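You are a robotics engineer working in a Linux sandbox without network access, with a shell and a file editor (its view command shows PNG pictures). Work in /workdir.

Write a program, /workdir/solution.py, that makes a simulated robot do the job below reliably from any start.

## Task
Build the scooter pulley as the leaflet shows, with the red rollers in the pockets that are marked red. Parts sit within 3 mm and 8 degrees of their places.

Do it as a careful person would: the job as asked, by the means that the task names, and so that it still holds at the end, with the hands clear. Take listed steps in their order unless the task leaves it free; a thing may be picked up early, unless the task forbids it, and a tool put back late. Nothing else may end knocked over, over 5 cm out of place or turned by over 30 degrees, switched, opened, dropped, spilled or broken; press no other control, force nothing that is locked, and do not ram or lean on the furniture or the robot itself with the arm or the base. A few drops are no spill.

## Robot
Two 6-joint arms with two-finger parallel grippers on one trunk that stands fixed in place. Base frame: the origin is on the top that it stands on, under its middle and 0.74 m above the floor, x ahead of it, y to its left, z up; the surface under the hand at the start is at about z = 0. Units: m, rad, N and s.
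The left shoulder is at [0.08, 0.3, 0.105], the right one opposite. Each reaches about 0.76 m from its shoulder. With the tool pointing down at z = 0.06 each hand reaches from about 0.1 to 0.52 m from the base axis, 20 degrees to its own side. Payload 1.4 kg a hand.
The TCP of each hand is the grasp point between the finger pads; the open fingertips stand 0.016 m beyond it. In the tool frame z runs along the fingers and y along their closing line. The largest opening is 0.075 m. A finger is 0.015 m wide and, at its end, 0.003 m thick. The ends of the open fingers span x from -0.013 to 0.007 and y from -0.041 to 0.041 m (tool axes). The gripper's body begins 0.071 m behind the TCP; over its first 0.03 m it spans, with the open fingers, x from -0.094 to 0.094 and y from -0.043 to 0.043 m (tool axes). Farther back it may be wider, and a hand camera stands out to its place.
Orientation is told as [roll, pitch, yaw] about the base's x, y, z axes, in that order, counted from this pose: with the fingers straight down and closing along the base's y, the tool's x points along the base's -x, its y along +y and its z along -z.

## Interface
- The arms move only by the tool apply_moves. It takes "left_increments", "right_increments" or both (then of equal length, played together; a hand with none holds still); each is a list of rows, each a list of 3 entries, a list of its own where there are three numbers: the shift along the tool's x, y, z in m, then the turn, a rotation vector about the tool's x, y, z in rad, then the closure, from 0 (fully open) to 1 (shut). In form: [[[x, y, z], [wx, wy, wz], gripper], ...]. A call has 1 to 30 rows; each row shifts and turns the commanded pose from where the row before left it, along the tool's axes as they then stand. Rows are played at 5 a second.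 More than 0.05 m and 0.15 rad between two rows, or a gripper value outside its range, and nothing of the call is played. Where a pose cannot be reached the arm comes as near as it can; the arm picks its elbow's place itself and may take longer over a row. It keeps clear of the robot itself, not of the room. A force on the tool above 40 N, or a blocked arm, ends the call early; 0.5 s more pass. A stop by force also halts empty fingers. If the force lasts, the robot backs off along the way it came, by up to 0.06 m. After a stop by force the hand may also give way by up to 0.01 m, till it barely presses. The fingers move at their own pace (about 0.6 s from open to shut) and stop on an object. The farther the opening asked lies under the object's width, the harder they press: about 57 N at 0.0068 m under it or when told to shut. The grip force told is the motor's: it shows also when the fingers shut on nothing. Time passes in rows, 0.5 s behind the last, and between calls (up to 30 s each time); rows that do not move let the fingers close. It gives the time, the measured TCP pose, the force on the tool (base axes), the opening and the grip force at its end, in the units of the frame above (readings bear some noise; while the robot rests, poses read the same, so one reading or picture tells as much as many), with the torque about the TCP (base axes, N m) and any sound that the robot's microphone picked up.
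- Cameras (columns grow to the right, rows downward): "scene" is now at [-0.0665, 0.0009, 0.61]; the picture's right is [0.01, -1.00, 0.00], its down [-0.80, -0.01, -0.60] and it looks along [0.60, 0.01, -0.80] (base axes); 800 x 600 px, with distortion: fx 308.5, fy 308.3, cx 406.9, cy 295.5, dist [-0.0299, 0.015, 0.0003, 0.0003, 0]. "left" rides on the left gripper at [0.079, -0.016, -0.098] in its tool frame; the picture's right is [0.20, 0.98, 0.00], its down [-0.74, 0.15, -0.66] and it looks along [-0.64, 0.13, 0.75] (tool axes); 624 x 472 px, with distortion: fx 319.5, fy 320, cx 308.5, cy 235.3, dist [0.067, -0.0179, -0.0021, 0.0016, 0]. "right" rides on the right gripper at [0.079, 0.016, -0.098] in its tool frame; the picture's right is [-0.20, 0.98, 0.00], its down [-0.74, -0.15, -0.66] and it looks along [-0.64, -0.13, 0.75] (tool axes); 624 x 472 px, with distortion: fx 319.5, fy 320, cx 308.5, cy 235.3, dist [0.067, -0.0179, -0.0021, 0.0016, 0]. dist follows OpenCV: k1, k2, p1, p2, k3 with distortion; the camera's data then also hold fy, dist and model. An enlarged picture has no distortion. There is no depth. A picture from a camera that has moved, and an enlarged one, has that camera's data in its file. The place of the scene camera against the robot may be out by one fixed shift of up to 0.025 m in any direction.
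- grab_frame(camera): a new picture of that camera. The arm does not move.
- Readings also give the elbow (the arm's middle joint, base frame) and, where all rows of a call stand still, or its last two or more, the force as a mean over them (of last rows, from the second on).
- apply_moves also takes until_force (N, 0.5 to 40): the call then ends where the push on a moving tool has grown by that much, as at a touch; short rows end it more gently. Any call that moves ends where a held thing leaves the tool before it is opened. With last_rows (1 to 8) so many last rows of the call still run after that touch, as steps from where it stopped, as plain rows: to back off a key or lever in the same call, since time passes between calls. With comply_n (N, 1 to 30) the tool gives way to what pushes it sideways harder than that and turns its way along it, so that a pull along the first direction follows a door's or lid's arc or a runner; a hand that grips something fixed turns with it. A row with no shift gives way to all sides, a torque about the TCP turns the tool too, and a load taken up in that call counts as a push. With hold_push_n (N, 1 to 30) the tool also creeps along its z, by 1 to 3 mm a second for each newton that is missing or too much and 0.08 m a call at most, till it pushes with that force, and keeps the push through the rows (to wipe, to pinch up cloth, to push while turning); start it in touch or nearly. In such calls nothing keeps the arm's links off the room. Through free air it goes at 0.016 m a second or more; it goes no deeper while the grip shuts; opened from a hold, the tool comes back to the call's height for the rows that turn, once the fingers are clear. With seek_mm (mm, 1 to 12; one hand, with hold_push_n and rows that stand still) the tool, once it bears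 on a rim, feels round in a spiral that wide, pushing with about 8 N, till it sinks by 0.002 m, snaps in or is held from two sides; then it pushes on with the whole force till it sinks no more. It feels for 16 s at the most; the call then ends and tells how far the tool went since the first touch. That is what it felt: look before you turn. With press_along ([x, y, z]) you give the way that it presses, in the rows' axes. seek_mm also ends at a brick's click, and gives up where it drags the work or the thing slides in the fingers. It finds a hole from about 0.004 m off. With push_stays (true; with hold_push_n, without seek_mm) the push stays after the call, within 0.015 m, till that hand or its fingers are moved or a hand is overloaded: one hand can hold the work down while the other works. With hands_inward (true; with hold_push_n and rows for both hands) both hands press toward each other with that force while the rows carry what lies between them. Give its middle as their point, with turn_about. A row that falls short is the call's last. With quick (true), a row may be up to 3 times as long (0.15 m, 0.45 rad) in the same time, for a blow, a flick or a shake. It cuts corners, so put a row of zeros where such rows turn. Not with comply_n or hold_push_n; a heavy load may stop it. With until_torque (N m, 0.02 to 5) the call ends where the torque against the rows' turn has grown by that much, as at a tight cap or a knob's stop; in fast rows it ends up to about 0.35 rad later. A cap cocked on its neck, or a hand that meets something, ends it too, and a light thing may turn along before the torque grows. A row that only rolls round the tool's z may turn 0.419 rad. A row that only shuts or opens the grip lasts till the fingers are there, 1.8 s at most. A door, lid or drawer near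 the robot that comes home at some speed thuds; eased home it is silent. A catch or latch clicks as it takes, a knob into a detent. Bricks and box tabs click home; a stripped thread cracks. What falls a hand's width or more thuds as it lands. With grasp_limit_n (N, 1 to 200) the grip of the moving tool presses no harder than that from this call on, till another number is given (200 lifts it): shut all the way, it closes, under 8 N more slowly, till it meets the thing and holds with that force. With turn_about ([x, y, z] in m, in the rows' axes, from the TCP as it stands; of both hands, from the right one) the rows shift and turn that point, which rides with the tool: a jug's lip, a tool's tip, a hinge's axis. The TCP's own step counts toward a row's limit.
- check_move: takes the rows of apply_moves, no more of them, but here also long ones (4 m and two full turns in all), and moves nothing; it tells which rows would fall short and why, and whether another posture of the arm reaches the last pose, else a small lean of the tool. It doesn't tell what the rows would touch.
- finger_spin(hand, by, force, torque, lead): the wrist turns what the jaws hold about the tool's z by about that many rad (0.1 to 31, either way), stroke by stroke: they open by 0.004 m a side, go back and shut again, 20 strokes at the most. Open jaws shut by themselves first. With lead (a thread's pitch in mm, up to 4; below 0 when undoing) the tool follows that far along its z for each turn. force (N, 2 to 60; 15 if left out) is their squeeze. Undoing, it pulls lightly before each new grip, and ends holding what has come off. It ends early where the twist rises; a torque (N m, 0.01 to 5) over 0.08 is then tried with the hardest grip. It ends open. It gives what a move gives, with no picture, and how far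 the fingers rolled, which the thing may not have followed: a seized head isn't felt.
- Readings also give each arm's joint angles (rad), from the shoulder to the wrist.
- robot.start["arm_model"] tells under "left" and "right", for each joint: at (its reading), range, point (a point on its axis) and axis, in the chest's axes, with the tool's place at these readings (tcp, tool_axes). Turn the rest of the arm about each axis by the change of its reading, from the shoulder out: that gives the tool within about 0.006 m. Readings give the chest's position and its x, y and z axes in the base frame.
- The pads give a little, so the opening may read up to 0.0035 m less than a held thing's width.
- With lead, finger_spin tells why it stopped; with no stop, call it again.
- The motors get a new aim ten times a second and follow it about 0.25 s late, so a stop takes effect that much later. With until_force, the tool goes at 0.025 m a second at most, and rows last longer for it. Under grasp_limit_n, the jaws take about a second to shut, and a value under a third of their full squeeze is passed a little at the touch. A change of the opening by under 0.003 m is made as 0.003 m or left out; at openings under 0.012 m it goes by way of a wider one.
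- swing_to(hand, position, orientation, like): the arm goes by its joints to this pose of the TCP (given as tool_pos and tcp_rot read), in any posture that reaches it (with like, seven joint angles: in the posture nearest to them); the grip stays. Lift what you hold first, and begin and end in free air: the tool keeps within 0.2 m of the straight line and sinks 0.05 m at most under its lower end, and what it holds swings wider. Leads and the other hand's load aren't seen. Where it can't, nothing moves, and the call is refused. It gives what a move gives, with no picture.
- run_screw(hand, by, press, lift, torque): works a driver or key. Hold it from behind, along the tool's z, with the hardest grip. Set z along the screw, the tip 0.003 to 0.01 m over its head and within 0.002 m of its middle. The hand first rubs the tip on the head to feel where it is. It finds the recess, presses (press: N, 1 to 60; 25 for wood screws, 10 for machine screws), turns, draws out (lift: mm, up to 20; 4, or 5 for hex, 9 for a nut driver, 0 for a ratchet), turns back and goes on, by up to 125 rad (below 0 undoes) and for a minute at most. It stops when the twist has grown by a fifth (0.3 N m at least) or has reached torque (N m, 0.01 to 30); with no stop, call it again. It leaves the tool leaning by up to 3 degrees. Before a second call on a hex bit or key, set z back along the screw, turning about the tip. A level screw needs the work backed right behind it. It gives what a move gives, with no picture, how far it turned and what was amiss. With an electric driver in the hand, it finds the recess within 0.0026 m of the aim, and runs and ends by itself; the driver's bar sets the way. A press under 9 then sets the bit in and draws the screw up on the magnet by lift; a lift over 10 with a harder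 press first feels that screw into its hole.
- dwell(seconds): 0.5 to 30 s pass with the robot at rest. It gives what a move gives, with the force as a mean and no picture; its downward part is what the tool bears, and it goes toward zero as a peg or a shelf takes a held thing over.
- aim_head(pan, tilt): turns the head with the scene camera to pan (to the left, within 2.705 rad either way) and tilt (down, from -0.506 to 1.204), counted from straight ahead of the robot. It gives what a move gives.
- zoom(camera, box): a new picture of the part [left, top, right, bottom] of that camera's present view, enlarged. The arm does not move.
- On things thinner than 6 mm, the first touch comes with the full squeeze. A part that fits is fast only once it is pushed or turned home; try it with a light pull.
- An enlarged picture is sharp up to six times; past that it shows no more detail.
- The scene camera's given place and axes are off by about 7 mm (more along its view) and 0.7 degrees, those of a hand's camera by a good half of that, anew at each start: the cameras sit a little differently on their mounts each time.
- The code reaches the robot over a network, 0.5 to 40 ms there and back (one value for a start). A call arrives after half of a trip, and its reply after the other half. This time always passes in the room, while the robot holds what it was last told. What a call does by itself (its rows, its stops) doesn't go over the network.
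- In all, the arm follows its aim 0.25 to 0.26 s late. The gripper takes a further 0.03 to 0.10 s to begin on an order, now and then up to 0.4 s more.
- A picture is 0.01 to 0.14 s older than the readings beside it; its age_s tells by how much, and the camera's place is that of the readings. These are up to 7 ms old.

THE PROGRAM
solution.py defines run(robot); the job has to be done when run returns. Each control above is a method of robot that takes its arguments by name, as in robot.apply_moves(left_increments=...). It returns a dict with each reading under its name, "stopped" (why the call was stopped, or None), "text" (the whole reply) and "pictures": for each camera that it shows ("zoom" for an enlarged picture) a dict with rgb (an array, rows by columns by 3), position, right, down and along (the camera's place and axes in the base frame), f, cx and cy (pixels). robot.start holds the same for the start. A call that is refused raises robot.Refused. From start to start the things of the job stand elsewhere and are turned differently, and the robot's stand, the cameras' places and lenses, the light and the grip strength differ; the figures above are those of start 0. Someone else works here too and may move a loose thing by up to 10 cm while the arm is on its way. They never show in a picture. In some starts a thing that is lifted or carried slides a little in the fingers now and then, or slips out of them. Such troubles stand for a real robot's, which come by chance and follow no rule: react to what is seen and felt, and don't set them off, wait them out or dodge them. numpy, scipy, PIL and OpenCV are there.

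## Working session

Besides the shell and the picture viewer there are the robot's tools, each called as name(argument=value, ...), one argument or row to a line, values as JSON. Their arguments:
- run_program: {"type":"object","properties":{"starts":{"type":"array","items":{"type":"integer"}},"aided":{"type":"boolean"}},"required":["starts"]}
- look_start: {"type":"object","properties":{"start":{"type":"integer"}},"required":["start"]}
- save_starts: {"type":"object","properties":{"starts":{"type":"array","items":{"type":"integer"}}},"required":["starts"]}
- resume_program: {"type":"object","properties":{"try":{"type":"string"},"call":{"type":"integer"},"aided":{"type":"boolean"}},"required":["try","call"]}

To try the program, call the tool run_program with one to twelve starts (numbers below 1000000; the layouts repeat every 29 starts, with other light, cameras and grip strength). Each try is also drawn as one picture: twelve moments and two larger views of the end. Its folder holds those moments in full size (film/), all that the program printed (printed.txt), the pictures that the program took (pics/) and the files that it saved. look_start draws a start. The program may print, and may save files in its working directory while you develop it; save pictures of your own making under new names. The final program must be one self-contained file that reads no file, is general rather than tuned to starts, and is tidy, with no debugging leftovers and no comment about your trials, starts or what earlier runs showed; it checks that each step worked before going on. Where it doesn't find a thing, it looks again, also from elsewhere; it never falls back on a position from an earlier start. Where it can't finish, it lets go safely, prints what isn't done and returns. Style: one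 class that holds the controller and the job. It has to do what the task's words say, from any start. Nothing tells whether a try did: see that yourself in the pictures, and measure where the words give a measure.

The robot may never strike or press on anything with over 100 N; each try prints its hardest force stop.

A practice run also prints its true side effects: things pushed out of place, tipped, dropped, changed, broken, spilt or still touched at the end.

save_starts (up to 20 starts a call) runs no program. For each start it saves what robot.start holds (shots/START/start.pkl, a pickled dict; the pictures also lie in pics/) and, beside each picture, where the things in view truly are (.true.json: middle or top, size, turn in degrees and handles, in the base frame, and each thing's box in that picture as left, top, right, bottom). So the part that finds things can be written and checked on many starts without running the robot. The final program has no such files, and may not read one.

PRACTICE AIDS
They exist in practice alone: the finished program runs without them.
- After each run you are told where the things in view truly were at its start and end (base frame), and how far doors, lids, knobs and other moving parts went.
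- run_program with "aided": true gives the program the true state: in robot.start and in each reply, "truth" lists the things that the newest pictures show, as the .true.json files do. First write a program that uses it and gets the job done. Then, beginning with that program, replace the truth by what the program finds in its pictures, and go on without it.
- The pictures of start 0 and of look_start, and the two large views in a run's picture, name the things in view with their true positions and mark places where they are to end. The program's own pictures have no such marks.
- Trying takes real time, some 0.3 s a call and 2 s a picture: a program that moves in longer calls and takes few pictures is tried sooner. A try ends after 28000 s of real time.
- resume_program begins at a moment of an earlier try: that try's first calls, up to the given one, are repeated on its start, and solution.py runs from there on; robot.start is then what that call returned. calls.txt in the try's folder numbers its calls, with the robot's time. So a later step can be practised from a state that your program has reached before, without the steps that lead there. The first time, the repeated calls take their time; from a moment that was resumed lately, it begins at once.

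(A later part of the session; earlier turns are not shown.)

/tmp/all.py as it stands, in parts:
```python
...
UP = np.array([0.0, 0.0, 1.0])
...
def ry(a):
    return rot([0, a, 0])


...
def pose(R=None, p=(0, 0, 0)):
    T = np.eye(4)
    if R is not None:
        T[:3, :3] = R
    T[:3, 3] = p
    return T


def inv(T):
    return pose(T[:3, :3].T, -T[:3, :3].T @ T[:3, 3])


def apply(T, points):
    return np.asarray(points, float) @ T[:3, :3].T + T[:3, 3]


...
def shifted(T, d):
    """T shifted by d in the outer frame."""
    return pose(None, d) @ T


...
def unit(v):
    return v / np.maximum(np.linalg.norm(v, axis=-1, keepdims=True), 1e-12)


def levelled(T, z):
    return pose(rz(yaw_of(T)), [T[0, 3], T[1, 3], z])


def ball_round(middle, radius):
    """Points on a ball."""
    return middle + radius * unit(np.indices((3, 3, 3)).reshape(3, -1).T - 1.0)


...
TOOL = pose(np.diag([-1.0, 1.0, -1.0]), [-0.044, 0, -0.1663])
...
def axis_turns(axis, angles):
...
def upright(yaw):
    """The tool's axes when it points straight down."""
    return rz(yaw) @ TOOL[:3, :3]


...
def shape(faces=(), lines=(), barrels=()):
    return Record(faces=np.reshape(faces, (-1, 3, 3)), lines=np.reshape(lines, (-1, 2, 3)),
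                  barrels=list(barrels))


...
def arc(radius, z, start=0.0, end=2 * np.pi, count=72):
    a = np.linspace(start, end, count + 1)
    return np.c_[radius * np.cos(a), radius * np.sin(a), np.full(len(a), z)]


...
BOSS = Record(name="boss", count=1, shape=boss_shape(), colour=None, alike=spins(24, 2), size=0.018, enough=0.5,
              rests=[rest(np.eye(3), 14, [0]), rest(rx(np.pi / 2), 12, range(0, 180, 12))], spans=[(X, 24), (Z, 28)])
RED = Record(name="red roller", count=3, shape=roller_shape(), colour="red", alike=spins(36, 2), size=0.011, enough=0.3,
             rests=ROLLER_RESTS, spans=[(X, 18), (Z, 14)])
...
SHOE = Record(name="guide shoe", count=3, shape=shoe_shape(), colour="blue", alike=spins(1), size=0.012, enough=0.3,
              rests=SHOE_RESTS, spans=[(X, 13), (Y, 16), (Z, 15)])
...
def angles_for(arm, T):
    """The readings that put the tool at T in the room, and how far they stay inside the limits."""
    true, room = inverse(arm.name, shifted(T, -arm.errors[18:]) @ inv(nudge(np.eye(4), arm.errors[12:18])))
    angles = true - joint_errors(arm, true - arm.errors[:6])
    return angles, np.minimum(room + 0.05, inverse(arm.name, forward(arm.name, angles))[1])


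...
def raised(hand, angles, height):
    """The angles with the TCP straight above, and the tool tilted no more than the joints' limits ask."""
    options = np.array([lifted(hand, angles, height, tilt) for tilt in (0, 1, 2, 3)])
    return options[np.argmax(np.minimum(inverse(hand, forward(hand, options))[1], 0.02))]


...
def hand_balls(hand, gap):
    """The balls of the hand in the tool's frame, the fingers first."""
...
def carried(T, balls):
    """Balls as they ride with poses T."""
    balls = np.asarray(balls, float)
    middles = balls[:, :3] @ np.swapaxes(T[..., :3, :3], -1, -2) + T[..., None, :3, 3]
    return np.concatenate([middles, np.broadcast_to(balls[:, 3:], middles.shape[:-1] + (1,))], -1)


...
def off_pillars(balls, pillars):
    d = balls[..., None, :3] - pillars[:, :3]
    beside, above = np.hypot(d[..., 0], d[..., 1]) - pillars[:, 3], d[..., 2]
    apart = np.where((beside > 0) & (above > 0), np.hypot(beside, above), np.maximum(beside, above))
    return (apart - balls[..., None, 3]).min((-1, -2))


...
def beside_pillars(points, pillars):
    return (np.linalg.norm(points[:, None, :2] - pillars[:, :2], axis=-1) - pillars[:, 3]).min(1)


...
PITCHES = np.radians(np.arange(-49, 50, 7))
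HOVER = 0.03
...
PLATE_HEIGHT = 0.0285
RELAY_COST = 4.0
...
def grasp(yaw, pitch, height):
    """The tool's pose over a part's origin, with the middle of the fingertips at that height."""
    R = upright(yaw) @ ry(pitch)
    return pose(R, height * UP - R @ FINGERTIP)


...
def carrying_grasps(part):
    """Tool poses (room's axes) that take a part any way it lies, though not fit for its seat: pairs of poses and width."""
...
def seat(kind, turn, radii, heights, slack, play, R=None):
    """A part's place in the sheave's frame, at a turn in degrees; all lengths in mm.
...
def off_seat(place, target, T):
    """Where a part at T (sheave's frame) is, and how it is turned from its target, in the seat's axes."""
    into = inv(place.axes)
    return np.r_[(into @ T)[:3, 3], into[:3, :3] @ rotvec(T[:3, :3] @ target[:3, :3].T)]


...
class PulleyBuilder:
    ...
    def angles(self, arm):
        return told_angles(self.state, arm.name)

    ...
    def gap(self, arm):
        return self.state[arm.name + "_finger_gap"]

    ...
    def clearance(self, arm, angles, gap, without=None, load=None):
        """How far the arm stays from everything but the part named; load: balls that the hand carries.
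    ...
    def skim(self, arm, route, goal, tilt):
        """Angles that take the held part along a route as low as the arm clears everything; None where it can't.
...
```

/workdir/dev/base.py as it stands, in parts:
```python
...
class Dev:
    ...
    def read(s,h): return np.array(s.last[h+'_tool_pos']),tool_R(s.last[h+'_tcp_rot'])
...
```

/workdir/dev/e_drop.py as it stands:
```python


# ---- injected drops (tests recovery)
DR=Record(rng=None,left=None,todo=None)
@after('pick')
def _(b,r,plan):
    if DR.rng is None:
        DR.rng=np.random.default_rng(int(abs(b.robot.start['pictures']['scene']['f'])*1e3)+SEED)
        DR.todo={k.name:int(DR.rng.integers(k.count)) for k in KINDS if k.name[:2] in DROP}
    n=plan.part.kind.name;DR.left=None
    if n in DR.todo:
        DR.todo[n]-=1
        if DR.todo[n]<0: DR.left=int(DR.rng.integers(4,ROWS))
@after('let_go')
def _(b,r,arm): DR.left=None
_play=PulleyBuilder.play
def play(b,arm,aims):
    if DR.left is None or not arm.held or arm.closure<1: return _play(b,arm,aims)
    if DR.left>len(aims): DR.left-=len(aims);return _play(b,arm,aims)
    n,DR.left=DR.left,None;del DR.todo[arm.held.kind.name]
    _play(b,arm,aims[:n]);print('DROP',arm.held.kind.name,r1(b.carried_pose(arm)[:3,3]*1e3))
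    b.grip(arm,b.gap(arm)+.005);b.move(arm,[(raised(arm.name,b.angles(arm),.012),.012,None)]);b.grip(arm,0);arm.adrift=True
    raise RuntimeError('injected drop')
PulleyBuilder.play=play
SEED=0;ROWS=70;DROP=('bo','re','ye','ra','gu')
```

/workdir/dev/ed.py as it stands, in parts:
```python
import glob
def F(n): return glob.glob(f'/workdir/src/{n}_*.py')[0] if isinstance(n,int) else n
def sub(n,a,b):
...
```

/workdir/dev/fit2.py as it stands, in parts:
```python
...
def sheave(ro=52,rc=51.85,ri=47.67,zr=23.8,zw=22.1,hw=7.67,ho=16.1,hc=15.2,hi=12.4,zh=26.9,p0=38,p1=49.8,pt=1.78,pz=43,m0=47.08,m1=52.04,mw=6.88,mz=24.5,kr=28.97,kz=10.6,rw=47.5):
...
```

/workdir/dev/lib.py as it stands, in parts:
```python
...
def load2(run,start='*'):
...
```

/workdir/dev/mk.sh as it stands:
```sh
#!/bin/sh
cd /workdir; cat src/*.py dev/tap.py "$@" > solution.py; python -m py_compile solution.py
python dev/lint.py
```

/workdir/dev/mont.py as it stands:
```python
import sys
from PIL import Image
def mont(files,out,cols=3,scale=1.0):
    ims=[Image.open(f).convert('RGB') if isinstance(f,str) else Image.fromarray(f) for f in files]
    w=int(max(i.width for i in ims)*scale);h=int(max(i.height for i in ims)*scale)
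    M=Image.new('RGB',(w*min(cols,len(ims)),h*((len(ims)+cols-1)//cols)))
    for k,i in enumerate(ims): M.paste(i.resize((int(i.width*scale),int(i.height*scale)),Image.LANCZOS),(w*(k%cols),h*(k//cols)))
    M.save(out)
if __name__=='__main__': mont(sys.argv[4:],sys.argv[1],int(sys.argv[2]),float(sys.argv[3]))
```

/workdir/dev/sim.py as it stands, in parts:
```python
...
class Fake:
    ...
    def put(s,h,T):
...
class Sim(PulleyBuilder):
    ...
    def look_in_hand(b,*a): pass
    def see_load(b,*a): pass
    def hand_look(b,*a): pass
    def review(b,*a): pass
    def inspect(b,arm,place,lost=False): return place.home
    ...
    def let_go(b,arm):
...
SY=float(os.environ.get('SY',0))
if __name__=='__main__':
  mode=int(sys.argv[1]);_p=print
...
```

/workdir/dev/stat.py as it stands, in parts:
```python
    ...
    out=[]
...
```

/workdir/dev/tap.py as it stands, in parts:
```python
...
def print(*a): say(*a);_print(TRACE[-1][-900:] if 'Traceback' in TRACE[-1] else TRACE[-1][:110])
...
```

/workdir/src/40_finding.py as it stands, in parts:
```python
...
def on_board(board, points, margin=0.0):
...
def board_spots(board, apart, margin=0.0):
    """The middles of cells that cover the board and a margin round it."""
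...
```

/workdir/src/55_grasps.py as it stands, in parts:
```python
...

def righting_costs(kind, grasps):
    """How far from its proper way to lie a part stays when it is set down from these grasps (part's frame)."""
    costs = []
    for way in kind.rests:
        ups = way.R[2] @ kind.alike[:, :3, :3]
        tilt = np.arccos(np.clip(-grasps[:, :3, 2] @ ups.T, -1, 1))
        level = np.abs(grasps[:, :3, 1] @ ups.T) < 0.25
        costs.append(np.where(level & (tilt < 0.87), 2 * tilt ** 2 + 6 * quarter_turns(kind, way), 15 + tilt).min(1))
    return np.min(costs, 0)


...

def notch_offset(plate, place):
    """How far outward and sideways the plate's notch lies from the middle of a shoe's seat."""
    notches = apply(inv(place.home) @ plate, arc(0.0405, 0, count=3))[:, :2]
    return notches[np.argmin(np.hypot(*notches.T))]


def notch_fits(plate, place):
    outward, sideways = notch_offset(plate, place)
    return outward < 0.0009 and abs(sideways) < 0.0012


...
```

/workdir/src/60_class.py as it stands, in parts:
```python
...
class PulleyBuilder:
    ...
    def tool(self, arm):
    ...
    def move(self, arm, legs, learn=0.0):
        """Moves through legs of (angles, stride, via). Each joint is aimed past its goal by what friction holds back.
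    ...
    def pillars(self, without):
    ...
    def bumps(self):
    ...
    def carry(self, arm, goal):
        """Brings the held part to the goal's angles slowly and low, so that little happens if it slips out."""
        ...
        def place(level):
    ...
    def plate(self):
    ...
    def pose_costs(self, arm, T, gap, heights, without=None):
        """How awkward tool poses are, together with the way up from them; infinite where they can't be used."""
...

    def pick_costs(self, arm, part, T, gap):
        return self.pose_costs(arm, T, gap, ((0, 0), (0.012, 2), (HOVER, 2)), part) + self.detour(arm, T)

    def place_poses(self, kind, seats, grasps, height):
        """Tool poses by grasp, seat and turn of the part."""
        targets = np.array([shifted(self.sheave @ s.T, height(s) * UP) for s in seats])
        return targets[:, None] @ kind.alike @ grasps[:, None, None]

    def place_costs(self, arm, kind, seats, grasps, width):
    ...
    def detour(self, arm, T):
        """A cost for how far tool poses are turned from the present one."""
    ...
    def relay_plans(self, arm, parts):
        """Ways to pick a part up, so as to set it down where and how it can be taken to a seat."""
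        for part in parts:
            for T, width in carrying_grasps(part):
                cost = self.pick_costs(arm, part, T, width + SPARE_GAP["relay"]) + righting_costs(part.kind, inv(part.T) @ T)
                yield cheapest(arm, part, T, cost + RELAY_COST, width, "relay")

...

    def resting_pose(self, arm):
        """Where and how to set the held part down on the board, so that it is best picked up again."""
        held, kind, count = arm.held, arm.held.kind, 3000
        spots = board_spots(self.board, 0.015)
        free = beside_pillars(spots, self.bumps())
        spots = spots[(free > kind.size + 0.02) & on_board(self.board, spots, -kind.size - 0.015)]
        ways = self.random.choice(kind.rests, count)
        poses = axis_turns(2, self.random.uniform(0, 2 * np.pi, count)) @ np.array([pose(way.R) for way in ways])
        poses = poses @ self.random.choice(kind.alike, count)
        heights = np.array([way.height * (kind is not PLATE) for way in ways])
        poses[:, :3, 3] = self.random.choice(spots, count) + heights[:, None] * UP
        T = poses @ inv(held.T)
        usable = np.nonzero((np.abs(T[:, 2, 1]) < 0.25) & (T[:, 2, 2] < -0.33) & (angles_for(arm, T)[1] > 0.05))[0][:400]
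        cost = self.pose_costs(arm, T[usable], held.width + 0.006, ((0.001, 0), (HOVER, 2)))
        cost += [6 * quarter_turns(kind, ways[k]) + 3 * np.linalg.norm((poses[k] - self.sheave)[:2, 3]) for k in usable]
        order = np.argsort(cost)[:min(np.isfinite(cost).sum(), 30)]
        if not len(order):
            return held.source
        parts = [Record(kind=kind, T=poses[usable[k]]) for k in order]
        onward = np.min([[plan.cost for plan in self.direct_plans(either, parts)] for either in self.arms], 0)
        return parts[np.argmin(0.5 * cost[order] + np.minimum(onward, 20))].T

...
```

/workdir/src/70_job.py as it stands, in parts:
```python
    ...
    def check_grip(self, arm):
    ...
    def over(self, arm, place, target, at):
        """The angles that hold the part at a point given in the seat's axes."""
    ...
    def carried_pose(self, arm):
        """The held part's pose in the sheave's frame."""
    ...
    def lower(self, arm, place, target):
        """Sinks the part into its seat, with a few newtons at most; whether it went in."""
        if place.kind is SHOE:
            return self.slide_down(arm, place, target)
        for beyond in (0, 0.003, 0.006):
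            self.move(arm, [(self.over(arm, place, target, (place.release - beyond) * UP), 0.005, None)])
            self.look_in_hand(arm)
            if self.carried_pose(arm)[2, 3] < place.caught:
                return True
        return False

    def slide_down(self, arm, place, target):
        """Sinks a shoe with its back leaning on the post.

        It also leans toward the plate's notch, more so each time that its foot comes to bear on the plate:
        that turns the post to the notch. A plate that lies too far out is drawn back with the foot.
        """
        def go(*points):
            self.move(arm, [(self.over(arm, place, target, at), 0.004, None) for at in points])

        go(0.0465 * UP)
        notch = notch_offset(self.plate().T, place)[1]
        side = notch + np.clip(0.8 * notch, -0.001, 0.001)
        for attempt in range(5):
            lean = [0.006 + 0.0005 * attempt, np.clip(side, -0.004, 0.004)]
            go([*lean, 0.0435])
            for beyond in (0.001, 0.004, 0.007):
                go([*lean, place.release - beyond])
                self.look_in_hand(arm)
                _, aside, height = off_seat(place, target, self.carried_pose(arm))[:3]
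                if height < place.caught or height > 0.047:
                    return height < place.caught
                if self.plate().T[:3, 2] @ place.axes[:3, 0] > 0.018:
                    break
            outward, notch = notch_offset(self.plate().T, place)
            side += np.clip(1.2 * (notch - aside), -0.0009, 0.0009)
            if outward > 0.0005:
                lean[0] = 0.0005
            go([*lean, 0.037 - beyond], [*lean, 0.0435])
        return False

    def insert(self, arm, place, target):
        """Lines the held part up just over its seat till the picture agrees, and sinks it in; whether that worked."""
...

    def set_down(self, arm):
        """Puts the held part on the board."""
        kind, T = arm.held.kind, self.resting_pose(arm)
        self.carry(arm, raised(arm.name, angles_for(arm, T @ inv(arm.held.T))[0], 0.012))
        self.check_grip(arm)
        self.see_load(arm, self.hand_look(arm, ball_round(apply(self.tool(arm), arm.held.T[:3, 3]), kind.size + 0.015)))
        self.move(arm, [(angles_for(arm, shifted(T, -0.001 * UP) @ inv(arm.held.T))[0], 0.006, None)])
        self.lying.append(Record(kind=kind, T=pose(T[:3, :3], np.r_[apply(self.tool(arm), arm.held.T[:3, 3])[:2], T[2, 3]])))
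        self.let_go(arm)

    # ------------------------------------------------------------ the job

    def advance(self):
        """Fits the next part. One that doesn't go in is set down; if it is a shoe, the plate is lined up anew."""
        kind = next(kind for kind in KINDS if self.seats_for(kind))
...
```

```bash
cd /workdir && python dev/stat.py 21; grep -v miss runs/021_start2/trace.txt | sed -n '12,40p' | cut -c1-150; grep -v miss runs/021_start0/trace.txt | sed -n '12,34p' | cut -c1-150; python dev/zooms.py 21 2 | cut -c150-
```

```text
021_start0  bo:S bo:.... re:... re:.S! re*:S reR:.... re*: re*: re*: re:..... ye:S ye:..... ye:.... ye:... ra:.S! ra:... gu0.4:..vv gu0.5:...v guR0.8:.S! gu*3.9: gu0.0:..vv
021_start2  bo:.SS bo*: bo:.... re:... re:xxxS re:xxx....SSSSSSS
021_start4  bo:S bo:... re:S re:... re:... re:... ye:... ye:.... ye:S ye:... ra:S ra:...... gu0.3:..v gu0.4:...vvvvvF..vvvvvFS ra:..... gu0.2:S gu0.5:...v gu0.2:...vvvvv
021_start7  bo:...SS re:... re:..S! re*:xx re:xx... re:x.... ye:... ye:S ye:..... ye:.... ra:.S ra:... gu0.4:...v gu1.4:S gu1.0:..vv! gu*3.6:x gu0.3:x...vvvv gu*4.6: gu0.3:..v
[85] == picked boss left  cost 3.47 gap 22.9 at [-9.3,0.0,17.0] t 161.8
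[96]   lower True [-0.4,0.2,29.7,0.2,-0.3,-0.4] [-0.6, -0.7, 0.6]
[101]   seat True [-0.1,0.0,15.6,-0.0,-0.1,0.4] 0.75 [0.77 0.79 0.77 0.71] 
[106] sight red0.58[-62.1,236.8,10.6]/90
[108] == picked red roller left  cost 0.77 gap 13.0 at [-3.9,0.0,14.6] t 203.4
[116]   lower True [0.2,0.2,25.4,0.0,0.1,-0.0] [0.7, 0.7, 1.2]
[121]   seat True [-2.0,0.0,19.3,0.7,-0.0,-2.0] 0.72 [0.67 0.61 0.66 0.65] 
[125] sight red0.61[-33.1,188.7,9.3]/90
[127] == picked red roller left  cost 0.53 gap 12.8 at [-3.8,0.0,14.0] t 231.8
[127]   noskim
[127]   noskim
[127]   noskim
[128] DROP red roller [-13.8,-8.3,48.6]
[131] Setback: injected drop
[142] survey ram0.72 red0.84 red0.76 yel0.82 yel0.81 yel0.81 gui0.76 gui0.68 gui0.64
[147] sight red0.84[-6.1,141.1,8.5]/90
[149] == picked red roller left  cost 0.77 gap 12.8 at [-3.8,-0.0,14.6] t 275.1
[149]   noskim
[149]   noskim
[149]   noskim
[161]   lower True [0.9,0.1,26.6,0.1,-0.8,-0.3] [5.3, -1.2, 0.3]
[166]   seat True [-2.2,-0.1,19.3,-0.4,-0.0,0.2] 0.76 [0.78 0.77 0.76 0.76] 
[170] Setback: the red roller is no longer where it was seen
[176] survey ram0.72 red0.74 yel0.80 yel0.80 yel0.80 gui0.76 gui0.69 gui0.64
[181] Setback: the red roller is no longer where it was seen
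[187] survey ram0.72 red0.74 yel0.81 yel0.80 yel0.80 gui0.76 gui0.68 gui0.64
[192] Setback: the red roller is no longer where it was seen
[198] survey ram0.72 red0.75 yel0.81 yel0.81 yel0.81 gui0.76 gui0.68 gui0.65
[203] Setback: the red roller is no longer where it was seen
[87] == picked red roller left  cost 0.54 gap 12.8 at [-3.3,0.0,14.1] t 173.8
[94]   lower True [1.4,0.2,25.4,0.1,-0.1,-0.2] [0.5, -0.1, 1.3]
[99]   seat True [-1.9,-0.2,19.6,1.1,0.0,-1.7] 0.7 [0.73 0.73 0.71 0.75] 
[103] sight red0.59[-6.1,141.0,8.7]/90
[105] == picked red roller left  cost 0.71 gap 13.0 at [-5.2,-0.0,12.8] t 201.9
[110] DROP red roller [-14.1,-23.3,37.7]
[113] Setback: injected drop
[118]   seat False [-2.1,-0.7,27.4,1.9,0.0,-1.3] 0.76 [0.3  0.34 0.34 0.42] 
[126] survey red0.00 ram0.71 red0.73 yel0.75 yel0.75 yel0.74 gui0.71 gui0.66 gui0.65
[131] sight red0.00[-13.1,-21.9,25.3]/39
[136] == picked red roller left RELAY cost 2.42 gap 19.3 at [-3.8,-0.0,13.3] t 263.2
[147] sight red0.00[-69.9,-68.7,7.7]/1
[151] Setback: the red roller is no longer where it was seen
[157] survey ram0.71 red0.74 red0.73 yel0.74 yel0.74 yel0.73 gui0.72 gui0.72 gui0.64
[185] sight red0.73[-45.7,239.4,9.4]/82
[189] sight red0.73[-46.1,238.9,8.3]/83
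[192] == picked red roller right  cost 1.11 gap 13.2 at [-3.4,0.0,13.3] t 360.9
[205]   lower True [0.0,0.4,27.9,0.1,-0.4,0.2] [-0.2, 0.5, 4.3]
[210]   seat True [-2.0,-0.5,19.8,-2.0,0.0,-1.2] 0.75 [0.66 0.67 0.69 0.66] 
[217] sight red0.74[-66.5,-68.8,6.1]/0
[219] == picked red roller left RELAY cost 9.04 gap 16.4 at [-4.0,0.0,14.4] t 426.8
[231] sight red0.00[39.1,-73.7,4.5]/0
[235] == picked red roller left RELAY cost 7.82 gap 16.4 at [-3.7,-0.0,15.6] t 457.1
),(92,l),(94,l),(96,l),(101,l),(106,l),(112,l),(114,l),(116,l),(121,l),(125,l),(140,s),(141,s),(142,s),(147,l),(152,l),(157,l),(159,l),(161,l),(166,l),(170,l),(174,s),(175,s),(176,s),(181,l),(185,s),(186,s),(187,s),(192,l),(196,s),(197,s),(198,s),(203,l),(207,s),(208,s),(209,s),(214,l),(218,s),(219,s),(220,s),(225,l),(230,s),(231,s),(232,s),(237,l)]
```

```bash
cd /workdir && python dev/zooms.py 21 2 175 181 192 && cp /tmp/m.png /tmp/m0.png && python dev/zooms.py 21 0 151 231 185 && python -c "
import cv2,numpy as np;cv2.imwrite('/tmp/m.png',np.vstack([cv2.imread('/tmp/m0.png'),cv2.imread('/tmp/m.png')]))"; grep -v miss runs/021_start0/trace.txt | sed -n '35,40p' | cut -c1-150
```

```text
[246] sight red0.00[51.5,-65.5,4.3]/0
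[249] == picked red roller left RELAY cost 7.81 gap 16.6 at [-3.0,-0.0,13.8] t 478.7
[261] sight red0.00[214.9,-235.1,4.1]/90
[265] == picked red roller left  cost 0.67 gap 13.0 at [-3.7,-0.0,13.8] t 508.1
[278]   lower True [0.1,0.2,26.7,0.2,-0.1,-0.1] [0.2, -1.4, 3.9]
[283]   seat True [-2.4,-0.2,18.9,1.0,-0.0,-1.4] 0.7 [0.76 0.77 0.77 0.76] 
```

View /tmp/m.png

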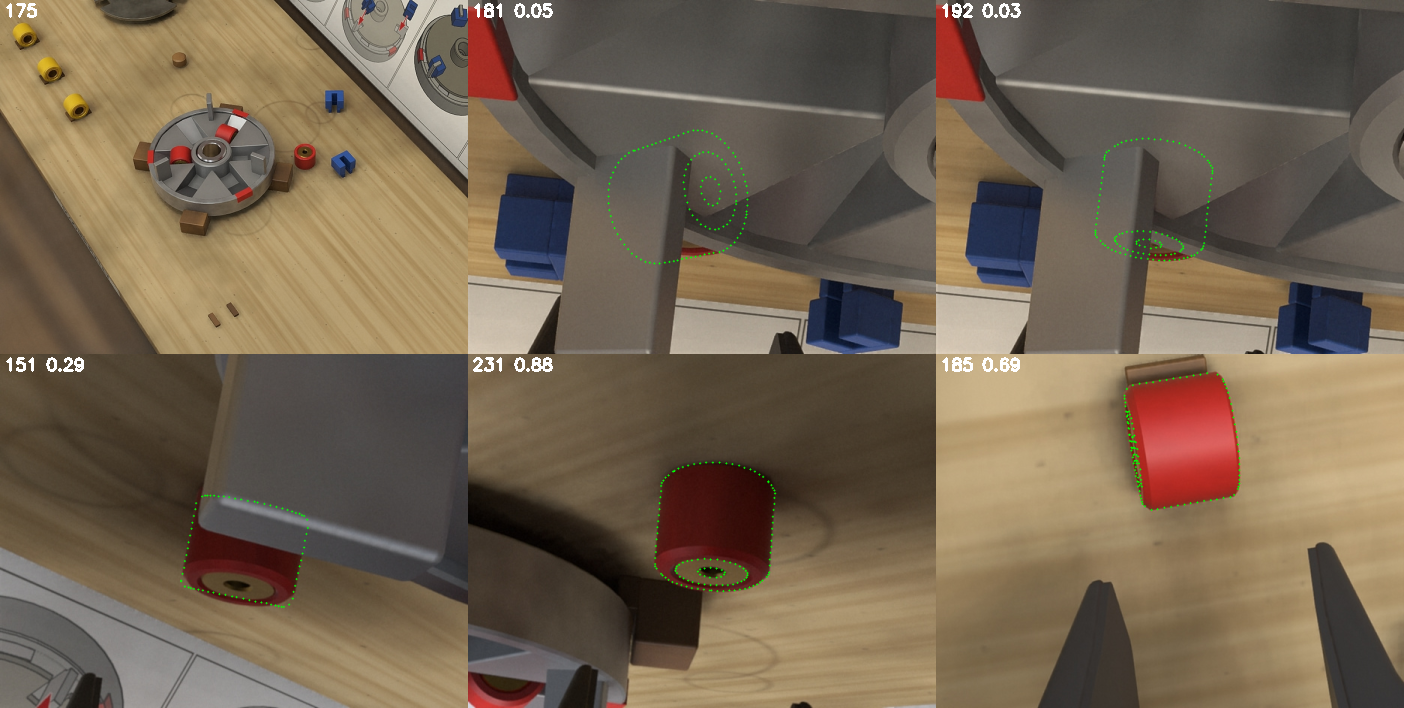

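```bash
cd /workdir && cat dev/tr.sh; awk -F'[][]' '$2>=290 && $2<=381' runs/021_start4/trace.txt | sed 's/ q / /; s/held //; s/plate //; s/  */ /g' | cut -c1-150; echo; awk -F'[][]' '$2>=385 && $2<=420' runs/021_start7/trace.txt | sed 's/ q / /; s/held //; s/plate //; s/  */ /g'| cut -c1-150
```

```text
#!/bin/sh
# tr.sh run start from to
awk -v a=$3 -v b=$4 '{n=substr($1,2)+0} n>=a&&n<=b' /workdir/runs/0$1_start$2/trace.txt | sed 's/ held.*plate/ plate/' | cut -c1-170
[292] miss [-0.3,-0.5,29.4,-0.1,-0.1,0.1] 0.79 0.76 [-0.6,-0.1,-0.7,0.5,0.4,-0.0] 
[297] seat True [-0.5,0.1,28.3,0.1,-0.3,0.2] 0.75 [0.72 0.72 0.72] 
[301] sight gui0.69[116.5,-104.3,6.3]/1
[303] == picked guide shoe left cost 0.33 gap 15.0 at [-4.0,0.0,15.8] t 529.5
[307] miss [-1.4,1.1,68.1,-0.2,1.2,-0.0] 0.82 0.8 [-0.4,0.1,-0.7,0.2,-0.5,-0.0] [-0.4,-0.1,28.4,0.3,-0.3,0.3] notch [-0.4,0.1]
[309] miss [1.5,-0.4,52.9,0.1,-0.1,0.1] 0.82 0.84 [-0.3,0.1,-0.8,0.2,-0.4,0.1] [-0.5,-0.0,28.3,0.3,-0.3,0.3] notch [-0.5,0.2]
[313] miss [3.2,-0.5,33.3,0.3,-0.5,-0.7] 0.82 0.77 [-0.1,0.1,-1.1,0.3,0.3,0.1] [-0.6,-0.1,28.3,0.1,0.8,0.2] notch [-0.6,0.1]
[313] lower True [3.2,-0.5,33.3,0.3,-0.5,-0.7] [-1.4, 0.0, 1.6]
[318] seat True [2.7,0.2,34.4,-1.5,0.4,2.2] 0.78 [0.68 0.68 0.68 0.81 0.78 0.79 0.76] [-0.7,-0.4,28.2,-0.2,0.2,0.4] notch [-0.7,-0.1]
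[322] sight gui0.67[14.9,-182.0,8.1]/1
[324] == picked guide shoe left cost 0.45 gap 15.0 at [-5.0,-0.0,16.8] t 564.1
[327] miss [2.6,1.6,68.6,1.2,-0.7,0.1] 0.75 0.76 [1.2,0.1,-1.3,-0.2,-0.9,-0.3] [-0.7,-0.3,28.5,-0.2,-0.0,0.7] notch [0.6,0.1]
[330] miss [-0.7,0.9,53.3,-0.7,0.3,0.0] 0.78 0.75 [1.4,0.0,-1.4,0.2,-0.3,-0.2] [-0.6,-0.4,28.4,-0.4,0.2,0.6] notch [0.6,0.1]
[332] miss [0.4,0.2,53.1,0.1,-0.2,0.3] 0.76 0.77 [1.4,0.1,-1.5,0.0,-0.5,-0.3] [-0.6,-0.4,28.4,-0.4,0.2,0.6] notch [0.6,0.1]
[336] miss [2.6,-0.3,38.5,-0.0,2.0,0.1] 0.79 0.78 [1.8,-0.1,-1.8,-0.1,0.6,-0.1] [-0.4,-0.3,28.8,1.7,-1.2,1.2] notch [0.4,0.7]
[340] miss [2.7,-0.2,38.2,0.0,1.1,0.9] 0.81 0.79 [1.7,0.1,-1.6,-0.3,0.5,-0.5] [-0.2,-0.4,28.8,1.7,-1.1,1.6] notch [0.4,1.1]
[344] miss [3.2,0.3,37.8,-0.5,-0.8,0.0] 0.8 0.84 [1.1,0.2,-1.2,0.0,-1.1,-0.4] [-0.1,-0.5,28.7,1.6,-1.1,1.6] notch [0.4,1.3]
[348] miss [2.7,0.4,38.1,-0.7,2.2,-0.1] 0.8 0.86 [1.6,0.0,-1.6,0.2,0.1,-0.4] [-0.1,-0.4,28.9,2.0,-1.2,1.3] notch [0.4,1.0]
[352] miss [3.2,0.5,37.8,0.0,0.0,-0.0] 0.81 0.82 [1.1,0.2,-1.2,-0.3,-1.2,-0.6] [-0.2,-0.5,28.7,1.5,-1.1,1.4] notch [0.4,1.0]
[353] lower False [2.8,0.1,44.9,-0.6,1.2,-0.1] [0.8, 0.8, -1.2]
[357] miss [-0.2,0.9,53.3,-0.1,0.4,0.1] 0.78 0.79 [1.4,0.1,-1.5,0.1,-0.5,-0.4] [-0.2,-0.4,28.4,-0.3,0.2,1.1] notch [0.5,0.9]
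[360] miss [0.6,-0.1,53.1,-0.2,0.0,-0.1] 0.77 0.78 [1.4,0.0,-1.5,0.0,-0.3,-0.4] [-0.2,-0.4,28.6,-0.2,0.1,1.2] notch [0.4,0.9]
[364] miss [2.7,0.4,38.3,0.0,1.7,0.4] 0.79 0.83 [1.7,0.1,-1.7,-0.0,0.6,-0.7] [-0.1,-0.4,28.8,1.7,-1.2,1.3] notch [0.4,1.1]
[368] miss [2.9,0.5,37.7,0.1,0.4,-0.3] 0.77 0.85 [1.4,0.1,-1.4,-0.2,0.0,-0.6] [-0.0,-0.5,29.5,3.2,-2.4,1.3] notch [0.3,1.2]
[372] miss [2.8,0.4,37.6,-0.6,1.0,-0.2] 0.78 0.85 [1.4,0.1,-1.4,0.1,-0.1,-0.4] [-0.0,-0.6,29.4,3.1,-2.4,1.1] notch [0.4,1.1]
[376] miss [2.7,0.4,38.2,-0.7,1.6,-0.3] 0.8 0.85 [1.7,0.0,-1.7,0.2,0.4,-0.4] [-0.0,-0.5,28.8,1.6,-1.2,0.9] notch [0.4,0.9]
[380] miss [2.8,0.4,38.1,-0.4,1.1,0.0] 0.81 0.83 [1.5,0.1,-1.5,0.0,0.2,-0.7] [-0.0,-0.6,28.7,1.5,-1.2,0.9] notch [0.5,0.9]
[381] lower False [1.2,1.1,42.7,-0.8,1.5,0.4] [-0.8, 0.7, -0.6]
[381] Setback: the guide shoe does not go into its seat

[388] sight gui0.71[-6.5,-94.4,4.9]/1
[391] == picked guide shoe left cost 1.02 gap 15.2 at [-4.9,-0.0,14.9] t 719.2
[394] miss [-0.3,-0.2,70.3,0.2,-0.9,0.2] 0.72 0.8 [0.7,0.2,-0.5,-0.1,-0.8,-0.2] [0.3,0.0,28.5,-0.4,-0.1,1.4] notch [-0.2,1.3]
[398] miss [-0.3,-0.2,53.4,-0.5,0.5,-0.4] 0.73 0.79 [0.8,0.2,-0.6,0.3,-0.4,-0.0] [0.4,-0.0,28.3,-0.6,-0.1,1.3] notch [-0.2,1.2]
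[402] miss [4.4,0.2,36.8,-0.4,-0.2,0.6] 0.71 0.83 [0.6,0.5,-0.2,0.1,-0.3,-0.6] [0.5,-0.0,28.5,0.7,-0.7,1.4] notch [-0.3,1.4]
[404] miss [4.5,0.1,36.1,-0.3,-0.4,-0.3] 0.66 0.81 [0.6,0.4,-0.2,-0.1,-0.4,-0.2] [0.6,-0.2,29.6,3.3,-2.4,1.1] notch [-0.2,1.4]
[404] lower True [4.5,0.1,36.1,-0.3,-0.4,-0.3] [0.8, -0.3, 5.9]
[409] seat False [3.8,0.1,37.3,-3.0,-1.3,0.4] 0.69 [0.72 0.72 0.72 0.81 0.84 0.82 0.8 ] [0.7,0.1,28.4,-0.3,-0.2,1.0] notch [-0.5,1.2]
[413] sight gui0.00[1.4,-42.3,37.2]/4
[415] == picked guide shoe left RELAY cost 3.6 gap 14.9 at [-4.2,-0.0,11.0] t 749.3
[415] noskim
```

```bash
cd /workdir && cat > dev/yaws.py <<'E'
# yaws.py run start from to : true yaws and shifts of sheave, plate, boss
exec(open('/workdir/dev/lib.py').read())
L,F=load2(*sys.argv[1:3]);z={}
for n in range(int(sys.argv[3]),int(sys.argv[4])):
    if L[n]['name']!='zoom': continue
    o=[]
    for k in('sheave','plate','boss'):
        for t in L[n]['r'].get('truth',[]):
            if k in t['name']:
                v=np.r_[np.array(t['centre'][:2])*1e3,t['yaw']];z.setdefault(k,v);o.append(k[:2]+str((v-z[k]).round(1).tolist()))
    print(n,*o,L[n-1]['r'].get('left_contact_force'))
E
python dev/yaws.py 21 4 326 381
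```

```text
327 sh[0.0, 0.0, 0.0] pl[0.0, 0.0, 0.0] bo[0.0, 0.0, 0.0] [-0.5, 0.5, 0.2]
330 sh[0.0, 0.0, 0.0] pl[0.0, 0.0, 0.0] bo[0.0, 0.0, 0.0] [-0.2, 0.6, -0.1]
332 sh[0.0, 0.0, 0.0] pl[0.0, 0.0, 0.0] bo[0.0, 0.0, 0.0] [0.7, -0.8, 0.5]
336 sh[0.0, 0.0, -1.0] pl[0.0, 0.0, 0.0] bo[0.0, 0.0, 0.0] [1.7, -0.5, 6.1]
340 sh[0.0, -1.0, -1.0] pl[1.0, 0.0, 0.0] bo[0.0, 0.0, 0.0] [0.4, -0.9, 4.9]
344 sh[0.0, -1.0, -2.0] pl[1.0, 0.0, 0.0] bo[0.0, 0.0, 0.0] [-0.6, -0.8, 3.2]
348 sh[0.0, -1.0, -1.0] pl[1.0, 0.0, 0.0] bo[0.0, 0.0, 0.0] [0.9, -1.3, 6.5]
352 sh[0.0, -1.0, -1.0] pl[1.0, 0.0, 0.0] bo[0.0, 0.0, 0.0] [1.0, -0.6, 3.5]
357 sh[0.0, -1.0, -1.0] pl[1.0, 0.0, 0.0] bo[0.0, 0.0, 0.0] [0.5, 1.1, 0.3]
360 sh[0.0, -1.0, -1.0] pl[1.0, 0.0, 0.0] bo[0.0, 0.0, 0.0] [-0.9, -0.4, 0.4]
364 sh[0.0, -1.0, -1.0] pl[1.0, 0.0, 0.0] bo[0.0, 0.0, 0.0] [1.0, -0.3, 4.7]
368 sh[0.0, -1.0, -1.0] pl[1.0, -1.0, 0.0] bo[0.0, 0.0, 0.0] [0.9, -0.1, 6.3]
372 sh[0.0, -1.0, -1.0] pl[1.0, -1.0, 0.0] bo[0.0, 0.0, 0.0] [1.0, -2.3, 6.9]
376 sh[0.0, -1.0, -1.0] pl[1.0, 0.0, 0.0] bo[0.0, 0.0, 0.0] [-0.5, 1.6, 5.0]
380 sh[0.0, -1.0, -1.0] pl[1.0, 0.0, 0.0] bo[0.0, 0.0, 0.0] [-1.4, 1.0, 3.8]
```

```bash
cd /workdir && cat > /tmp/p.py <<'E'
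exec(open('/workdir/dev/lib.py').read())
for h in (.003,.005,.008,.012):
    ok=[p for p in range(-80,81) if (lambda B:(B[:,2]-B[:,3]).min())(carried(grasp(0,np.radians(p),h),hand_balls('left',.025)))>-.001]
    print(h,min(ok),max(ok))
T=grasp(0,.5,0);print(T)
for k in (RED,BOSS,SHOE):
    w=k.rests[1];p=Record(kind=k,T=pose(w.R,[0,0,w.height]))
    T,wd=carrying_grasps(p)[0];B=carried(T[:21],hand_balls('left',.025));print(k.name,((B[...,2]-B[...,3]).min(-1)*1e3).round(0))
E
python /tmp/p.py; python dev/ed.py rot upright axis_turns turn_between pose shifted unit apply levelled
```

```text
0.003 -42 37
0.005 -45 38
0.008 -46 40
0.012 -48 42
[[-0.8776  0.     -0.4794  0.0035]
 [ 0.      1.      0.      0.    ]
 [ 0.4794  0.     -0.8776  0.0161]
 [ 0.      0.      0.      1.    ]]
red roller [-62. -44. -26.  -8.   2.   2.   2.   2.   3.   3.   4.   4.   3.   3.   3.   3.  -6. -17. -29. -41. -53.]
boss [-60. -42. -23.  -5.   6.   6.   7.   7.   8.   8.   9.   9.   8.   8.   7.   7.  -2. -14. -27. -38. -50.]
guide shoe [-62. -44. -26.  -8.   3.   2.   2.   2.   2.   3.   3.   3.   3.   3.   3.   3.  -5. -17. -29. -41. -53.]
def rot(v):
    """Rotation matrix of a rotation vector."""
    return cv2.Rodrigues(np.asarray(v, float))[0]

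def upright(yaw):
    """The tool's axes when it points straight down."""
    return rz(yaw) @ TOOL[:3, :3]

def axis_turns(axis, angles):
    i, j = (axis + 1) % 3, (axis + 2) % 3
    T = np.zeros(np.shape(angles) + (4, 4))
    T[..., axis, axis] = T[..., 3, 3] = 1
    T[..., i, i] = T[..., j, j] = np.cos(angles)
    T[..., j, i] = np.sin(angles)
    T[..., i, j] = -T[..., j, i]
    return T

def turn_between(A, B):
    return np.arccos(np.clip(((A[..., :3, :3] * B[..., :3, :3]).sum((-1, -2)) - 1) / 2, -1, 1))

def pose(R=None, p=(0, 0, 0)):
    T = np.eye(4)
    if R is not None:
        T[:3, :3] = R
    T[:3, 3] = p
    return T

def shifted(T, d):
    """T shifted by d in the outer frame."""
    return pose(None, d) @ T

def unit(v):
    return v / np.maximum(np.linalg.norm(v, axis=-1, keepdims=True), 1e-12)

def apply(T, points):
    return np.asarray(points, float) @ T[:3, :3].T + T[:3, 3]

def levelled(T, z):
    return pose(rz(yaw_of(T)), [T[0, 3], T[1, 3], z])
```

```bash
cd /workdir && (python dev/stat.py 19; python dev/stat.py 21) | grep -o "gu[R]*[0-9][^ ]*" | grep v | sed 's/.*://; s/[.xs]//g' | sort | uniq -c | sort -rn | awk '{printf "%s:%s ",$2,$1}'; echo; PYTHONPATH=dev python - <<'E'
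from ed import *
put(55,'quarter_turns','''
def settling(kind, R):
    """How parts come to lie that are let go turned by R, and a cost for their tipping over and for lying amiss."""
    ups = np.concatenate([way.R[2] @ kind.alike[:, :3, :3] for way in kind.rests])
    nearest = np.argmax(R[:, 2] @ ups.T, 1)
    up = np.einsum("nij,nj->ni", R, ups[nearest])
    tip = np.arccos(np.clip(up[:, 2], -1, 1))
    amiss = np.array([1 - way.R[2] @ kind.rests[0].R[2] for way in kind.rests])[nearest // len(kind.alike)]
    return Rotation.from_rotvec(unit(np.cross(up, UP)) * tip[:, None]).as_matrix() @ R, 6 * amiss + 1000 * kind.size * tip ** 2


def standing(kind, R, spots):
    """The poses of parts that are turned by R and touch the ground at spots."""
    corners = np.unique(kind.shape.faces.reshape(-1, 3), axis=0)
    return np.array([pose(turn, spot - (corners @ turn[2]).min() * UP) for turn, spot in zip(R, spots)])
''')
put(55,'righting_costs','''
def righting_costs(kind, grasps):
    """The least cost of settling with which a part can be set down from these grasps (part's frame)."""
    back = np.swapaxes(grasps[:, :3, :3], 1, 2)
    return np.min([settling(kind, upright(0) @ ry(pitch) @ back)[1] + pitch ** 2 for pitch in PITCHES[1:-2]], 0)
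''')
put(60,'pick_costs','''
    def pick_costs(self, arm, part, T, gap):
        """How awkward it is to take a part at tool poses T; more so where something hides it from the camera."""
        eyes, middle = (T @ arm.eye)[..., None, :3, 3] + HOVER * UP, part.T[:3, 3]
        line = np.insert(middle + np.linspace(0.15, 0.9, 12)[:, None] * (eyes - middle), 3, 0, -1)
        blind = off_pillars(line, self.pillars(part)) < 0
        return self.pose_costs(arm, T, gap, ((0, 0), (0.012, 2), (HOVER, 2)), part) + self.detour(arm, T) + 10 * blind
''')
put(60,'plan','''
    def plans(self, arms, parts):
        """Ways to pick up these parts; the clumsier ones are worked out only where the others won't do."""
        plans = []
        for ways, limit in ((self.direct_plans, RELAY_COST), (self.relay_plans, np.inf), (self.freeing_plans, np.inf)):
            plans += [plan for arm in arms for plan in ways(arm, parts)]
            if min(plan.cost for plan in plans) < limit:
                break
        return plans

    def plan(self, arms, parts):
        """The best way to pick up one of these parts."""
        best = min(self.plans(arms, parts), key=lambda plan: plan.cost)
        if best.cost == np.inf:
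            raise RuntimeError(f"the {parts[0].kind.name} is out of reach")
        return best
''')
put(60,'resting_pose','''
    def release_pose(self, arm):
        """Where and how to let the held part go on the board, so that it is best picked up again."""
        held, kind, count = arm.held, arm.held.kind, 4000
        spots = board_spots(self.board, 0.015)
        spots = spots[(beside_pillars(spots, self.bumps()) > kind.size + 0.02) & on_board(self.board, spots, -kind.size - 0.02)]
        yaws, pitches = self.random.uniform([0, -0.8], [2 * np.pi, 0.7], (count, 2)).T
        R = (axis_turns(2, yaws) @ TOOL @ axis_turns(1, pitches) @ held.T)[:, :3, :3]
        spots, (lies, cost) = self.random.choice(spots, count), settling(kind, R)
        poses = standing(kind, R, spots)
        cost += 3 * np.linalg.norm(spots - self.sheave[:3, 3], axis=1) + 2 * ~on_board(self.board, spots, -0.05)
        usable = np.argsort(cost + 100 * (angles_for(arm, poses @ inv(held.T))[1] < 0.05))[:400]
        cost = cost[usable] + self.pose_costs(arm, poses[usable] @ inv(held.T), held.width + 0.006, ((0.001, 0), (HOVER, 2)))
        parts = [Record(kind=kind, T=standing(kind, lies[[k]], spots[[k]])[0], release=poses[k], cost=paid)
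                 for paid, k in sorted(zip(cost, usable))[:30] if paid < np.inf]
        if not parts:
            return held.source
        return min(self.plans(self.arms, parts), key=lambda plan: min(plan.cost, 50) + 0.5 * plan.part.cost).part.release
''')
put(70,'set_down','''
    def set_down(self, arm):
        """Puts the held part on the board."""
        held, T = arm.held, self.release_pose(arm)
        self.carry(arm, raised(arm.name, angles_for(arm, T @ inv(held.T))[0], 0.012))
        self.check_grip(arm)
        goal = T @ inv(held.T)
        self.see_load(arm, self.hand_look(arm, ball_round(apply(self.tool(arm), held.T[:3, 3]), held.kind.size + 0.015)))
        goal = shifted(goal, (T - goal @ held.T)[:3, 3] - 0.001 * UP)
        self.move(arm, [(angles_for(arm, goal)[0], 0.006, None)])
        middle = np.r_[apply(self.tool(arm), held.T[:3, 3])[:2], T[2, 3]]
        self.lying.append(Record(kind=held.kind, T=pose(settling(held.kind, T[None, :3, :3])[0][0], middle)))
        self.let_go(arm)
''')
put(55,'notch_offset','''
def notch_offset(plate, place):
    """How far outward, sideways and upward the plate's notch lies from where it belongs at a shoe's seat."""
    notches = apply(inv(levelled(place.home, PLATE_HEIGHT)) @ plate, arc(0.0405, 0, count=3))
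    return notches[np.argmin(np.linalg.norm(notches, axis=1))]
''')
sub(55,'outward, sideways = notch_offset','outward, sideways, _ = notch_offset')
put(70,'slide_down','''
    def slide_down(self, arm, place, target):
        """Sinks a shoe with its back leaning on the post.

        It also leans toward the plate's notch, more so each time that its foot comes to bear on the plate:
        that turns the post to the notch. A plate that lies too far out is drawn back with the foot.
        """
        def go(*points):
            self.move(arm, [(self.over(arm, place, target, at), 0.004, None) for at in points])

        go(0.0465 * UP)
        notch = notch_offset(self.plate().T, place)[1]
        side = notch + np.clip(0.8 * notch, -0.001, 0.001)
        for attempt in range(6):
            lean = 0.006 + 0.0004 * attempt
            go([lean, side, 0.0435])
            for beyond in (0.001, 0.004, 0.007):
                go([lean, side, place.release - beyond])
                self.look_in_hand(arm)
                _, aside, height = off_seat(place, target, self.carried_pose(arm))[:3]
                outward, notch, risen = notch_offset(self.plate().T, place)
                caught = height - min(risen, 0) < place.caught
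                if caught or height > 0.047:
                    return caught
                if self.plate().T[:3, 2] @ place.axes[:3, 0] > 0.018:
                    break
            back = [0.0005 if outward > 0.0005 else lean, side]
            side += (1 + attempt / 4) * np.clip(1.2 * (notch - aside), -0.0009, 0.0009)
            go([*back, 0.037 - beyond], [*back, 0.0435], [0.002, side, 0.0435])
        return False
''')
E
sh dev/mk.sh dev/e_drop.py; timeout 550 python dev/sim.py 2 1 0 2 4 7
```

```text
v:17 vvv:11 vv:8 vvvvv:2 vvvvvFvvvvvFS:1 vvvv:1 vv!:1 v!:1 Traceback (most recent call last):
  File "/workdir/dev/sim.py", line 68, in <module>
    b.build();_p(s,f'{time.time()-t:.0f}s clr{r.worst*1e3:.0f}',*b.log,flush=True)
    ~~~~~~~^^
  File "/tmp/all.py", line 2082, in build
    self.outset = self.overview()
                  ~~~~~~~~~~~~~^^
  File "/tmp/all.py", line 1418, in overview
    view = view_of(self.robot.grab_frame(camera="scene")["pictures"]["scene"])
                   ^^^^^^^^^^^^^^^^^^^^^
AttributeError: 'Fake' object has no attribute 'grab_frame'
```

```bash
cd /workdir && sed -i 's/    def review(b,\*a): pass/    def review(b,*a): pass\n    def overview(b): pass/' dev/sim.py; (timeout 560 python dev/sim.py 2 1 0 2 4 > /tmp/s1.txt 2>&1 &) ; timeout 560 python dev/sim.py 2 1 7 9 16; sleep 5; cat /tmp/s1.txt
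```

```text
7 24s clr-0 cal1 boR3.8 cal1 re0.5 re0.6 re*6.6 re1.2 ye0.6 ye1.1 ye*6.3 ye1.2 X ra0.6 guR*4.5 gu0.5 gu*6.6 gu0.5 gu*6.8 gu0.7
9 30s clr-2 cal1 bo3.3 re0.5 re*6.7 re0.6 re*6.7 re1.2 ye0.6 ye*6.2 ye0.6 ye*6.7 X ye1.2 ra0.2 gu*6.9 gu0.5 gu*7.8 gu0.6 gu*11.0 gu*6.4 gu0.5
16 28s clr-0 cal1 boR3.3 reR0.5 reR1.2 reR*6.7 reR1.2 X yeR0.5 yeR*6.7 yeR0.6 yeR*6.6 yeR1.2 raR0.2 guR*8.6 guR0.6 guR*9.4 guR0.5 guR*15.0 X guR*6.3 guR0.6
0 29s clr-0 cal1 bo3.4 re*6.8 re0.6 re*6.6 re0.6 re*6.7 re1.2 ye0.6 ye0.5 ye*6.3 ye1.2 ra0.5 gu*7.8 gu0.6 gu*8.8 X gu0.5 gu*9.5 gu0.6
2 38s clr-14 cal1 bo3.3 re0.6 re*6.6 re0.6 re*6.6 re1.2 X ye0.6 X ye*6.3 ye1.2 ye*6.7 ye1.2 ra0.8 cal1 guR*8.4 gu0.5 gu*10.2 guR*6.5 gu0.6 gu*13.6 guR*5.9 gu0.9
```

```bash
cd /workdir && cat > /tmp/ns.py <<'E'
import sys;A=sys.argv[1:]
src=open('/workdir/dev/sim.py').read().replace("if __name__=='__main__':","""
import inspect,textwrap
code=textwrap.dedent(open('/tmp/all.py').read().split('    def skim(')[1].split('    def carry(')[0].join(['    def skim(','']))
code=code.replace('    return None','''    c=self.clearance(arm, angles, self.gap(arm), load=balls);k=np.argmin(c);j=np.argmin(room)
    sys.stdout.write(f'   {arm.held.kind.name[:3]} n{len(lengths)} tilt{tilt} room {room.min():.3f}@{j}/{count} clr {c.min()*1e3:.0f}@{k} low {lowest[k]:.3f} nofree {(~free.any(0)).sum()} q {angles[j].round(1)}\\\\n')
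    return None''')
exec(code);PulleyBuilder.skim=skim
if __name__=='__main__':""")
exec(src)
E
timeout 500 python /tmp/ns.py 0 1 2 7 10 | head -50
```

```text
   red n60 tilt0 room -0.203@46/54 clr 9@53 low 0.064 nofree 0 q [-0.4  1.2 -1.3  0.2 -0.   0. ]
   red n60 tilt0.15 room -0.077@46/54 clr 9@53 low 0.064 nofree 0 q [-0.4  1.1 -1.1  0.  -0.   0. ]
   red n60 tilt0.3 room 0.001@47/54 clr 9@53 low 0.064 nofree 0 q [-0.4  1.  -1.  -0.  -0.   0. ]
   yel n54 tilt0 room -0.165@27/50 clr 9@49 low 0.064 nofree 0 q [-0.4  1.2 -1.3  0.1  0.  -0.9]
   ram n54 tilt0 room -0.063@24/42 clr 9@17 low 0.056 nofree 0 q [-0.2  0.9 -0.9  0.   0.2 -0.1]
2 14s clr-14 cal1 bo0.3 re0.5 re0.5 re1.2 X ye0.6 ye1.1 X ye1.5 ra0.9 X gu0.5 gu0.7 gu*5.5 gu0.8
   red n59 tilt0 room -0.020@47/55 clr 9@54 low 0.064 nofree 0 q [-0.4  1.  -1.  -0.  -0.   0.2]
7 13s clr2 cal1 bo0.3 re0.4 re0.5 re1.2 X ye0.5 ye0.6 ye1.2 ra0.6 gu0.7 gu0.6 gu*4.5 gu0.6
10 12s clr1 cal1 bo0.2 re0.1 re0.5 re1.2 ye0.5 ye0.5 ye1.2 ra0.2 gu0.5 gu0.5 gu0.6
```

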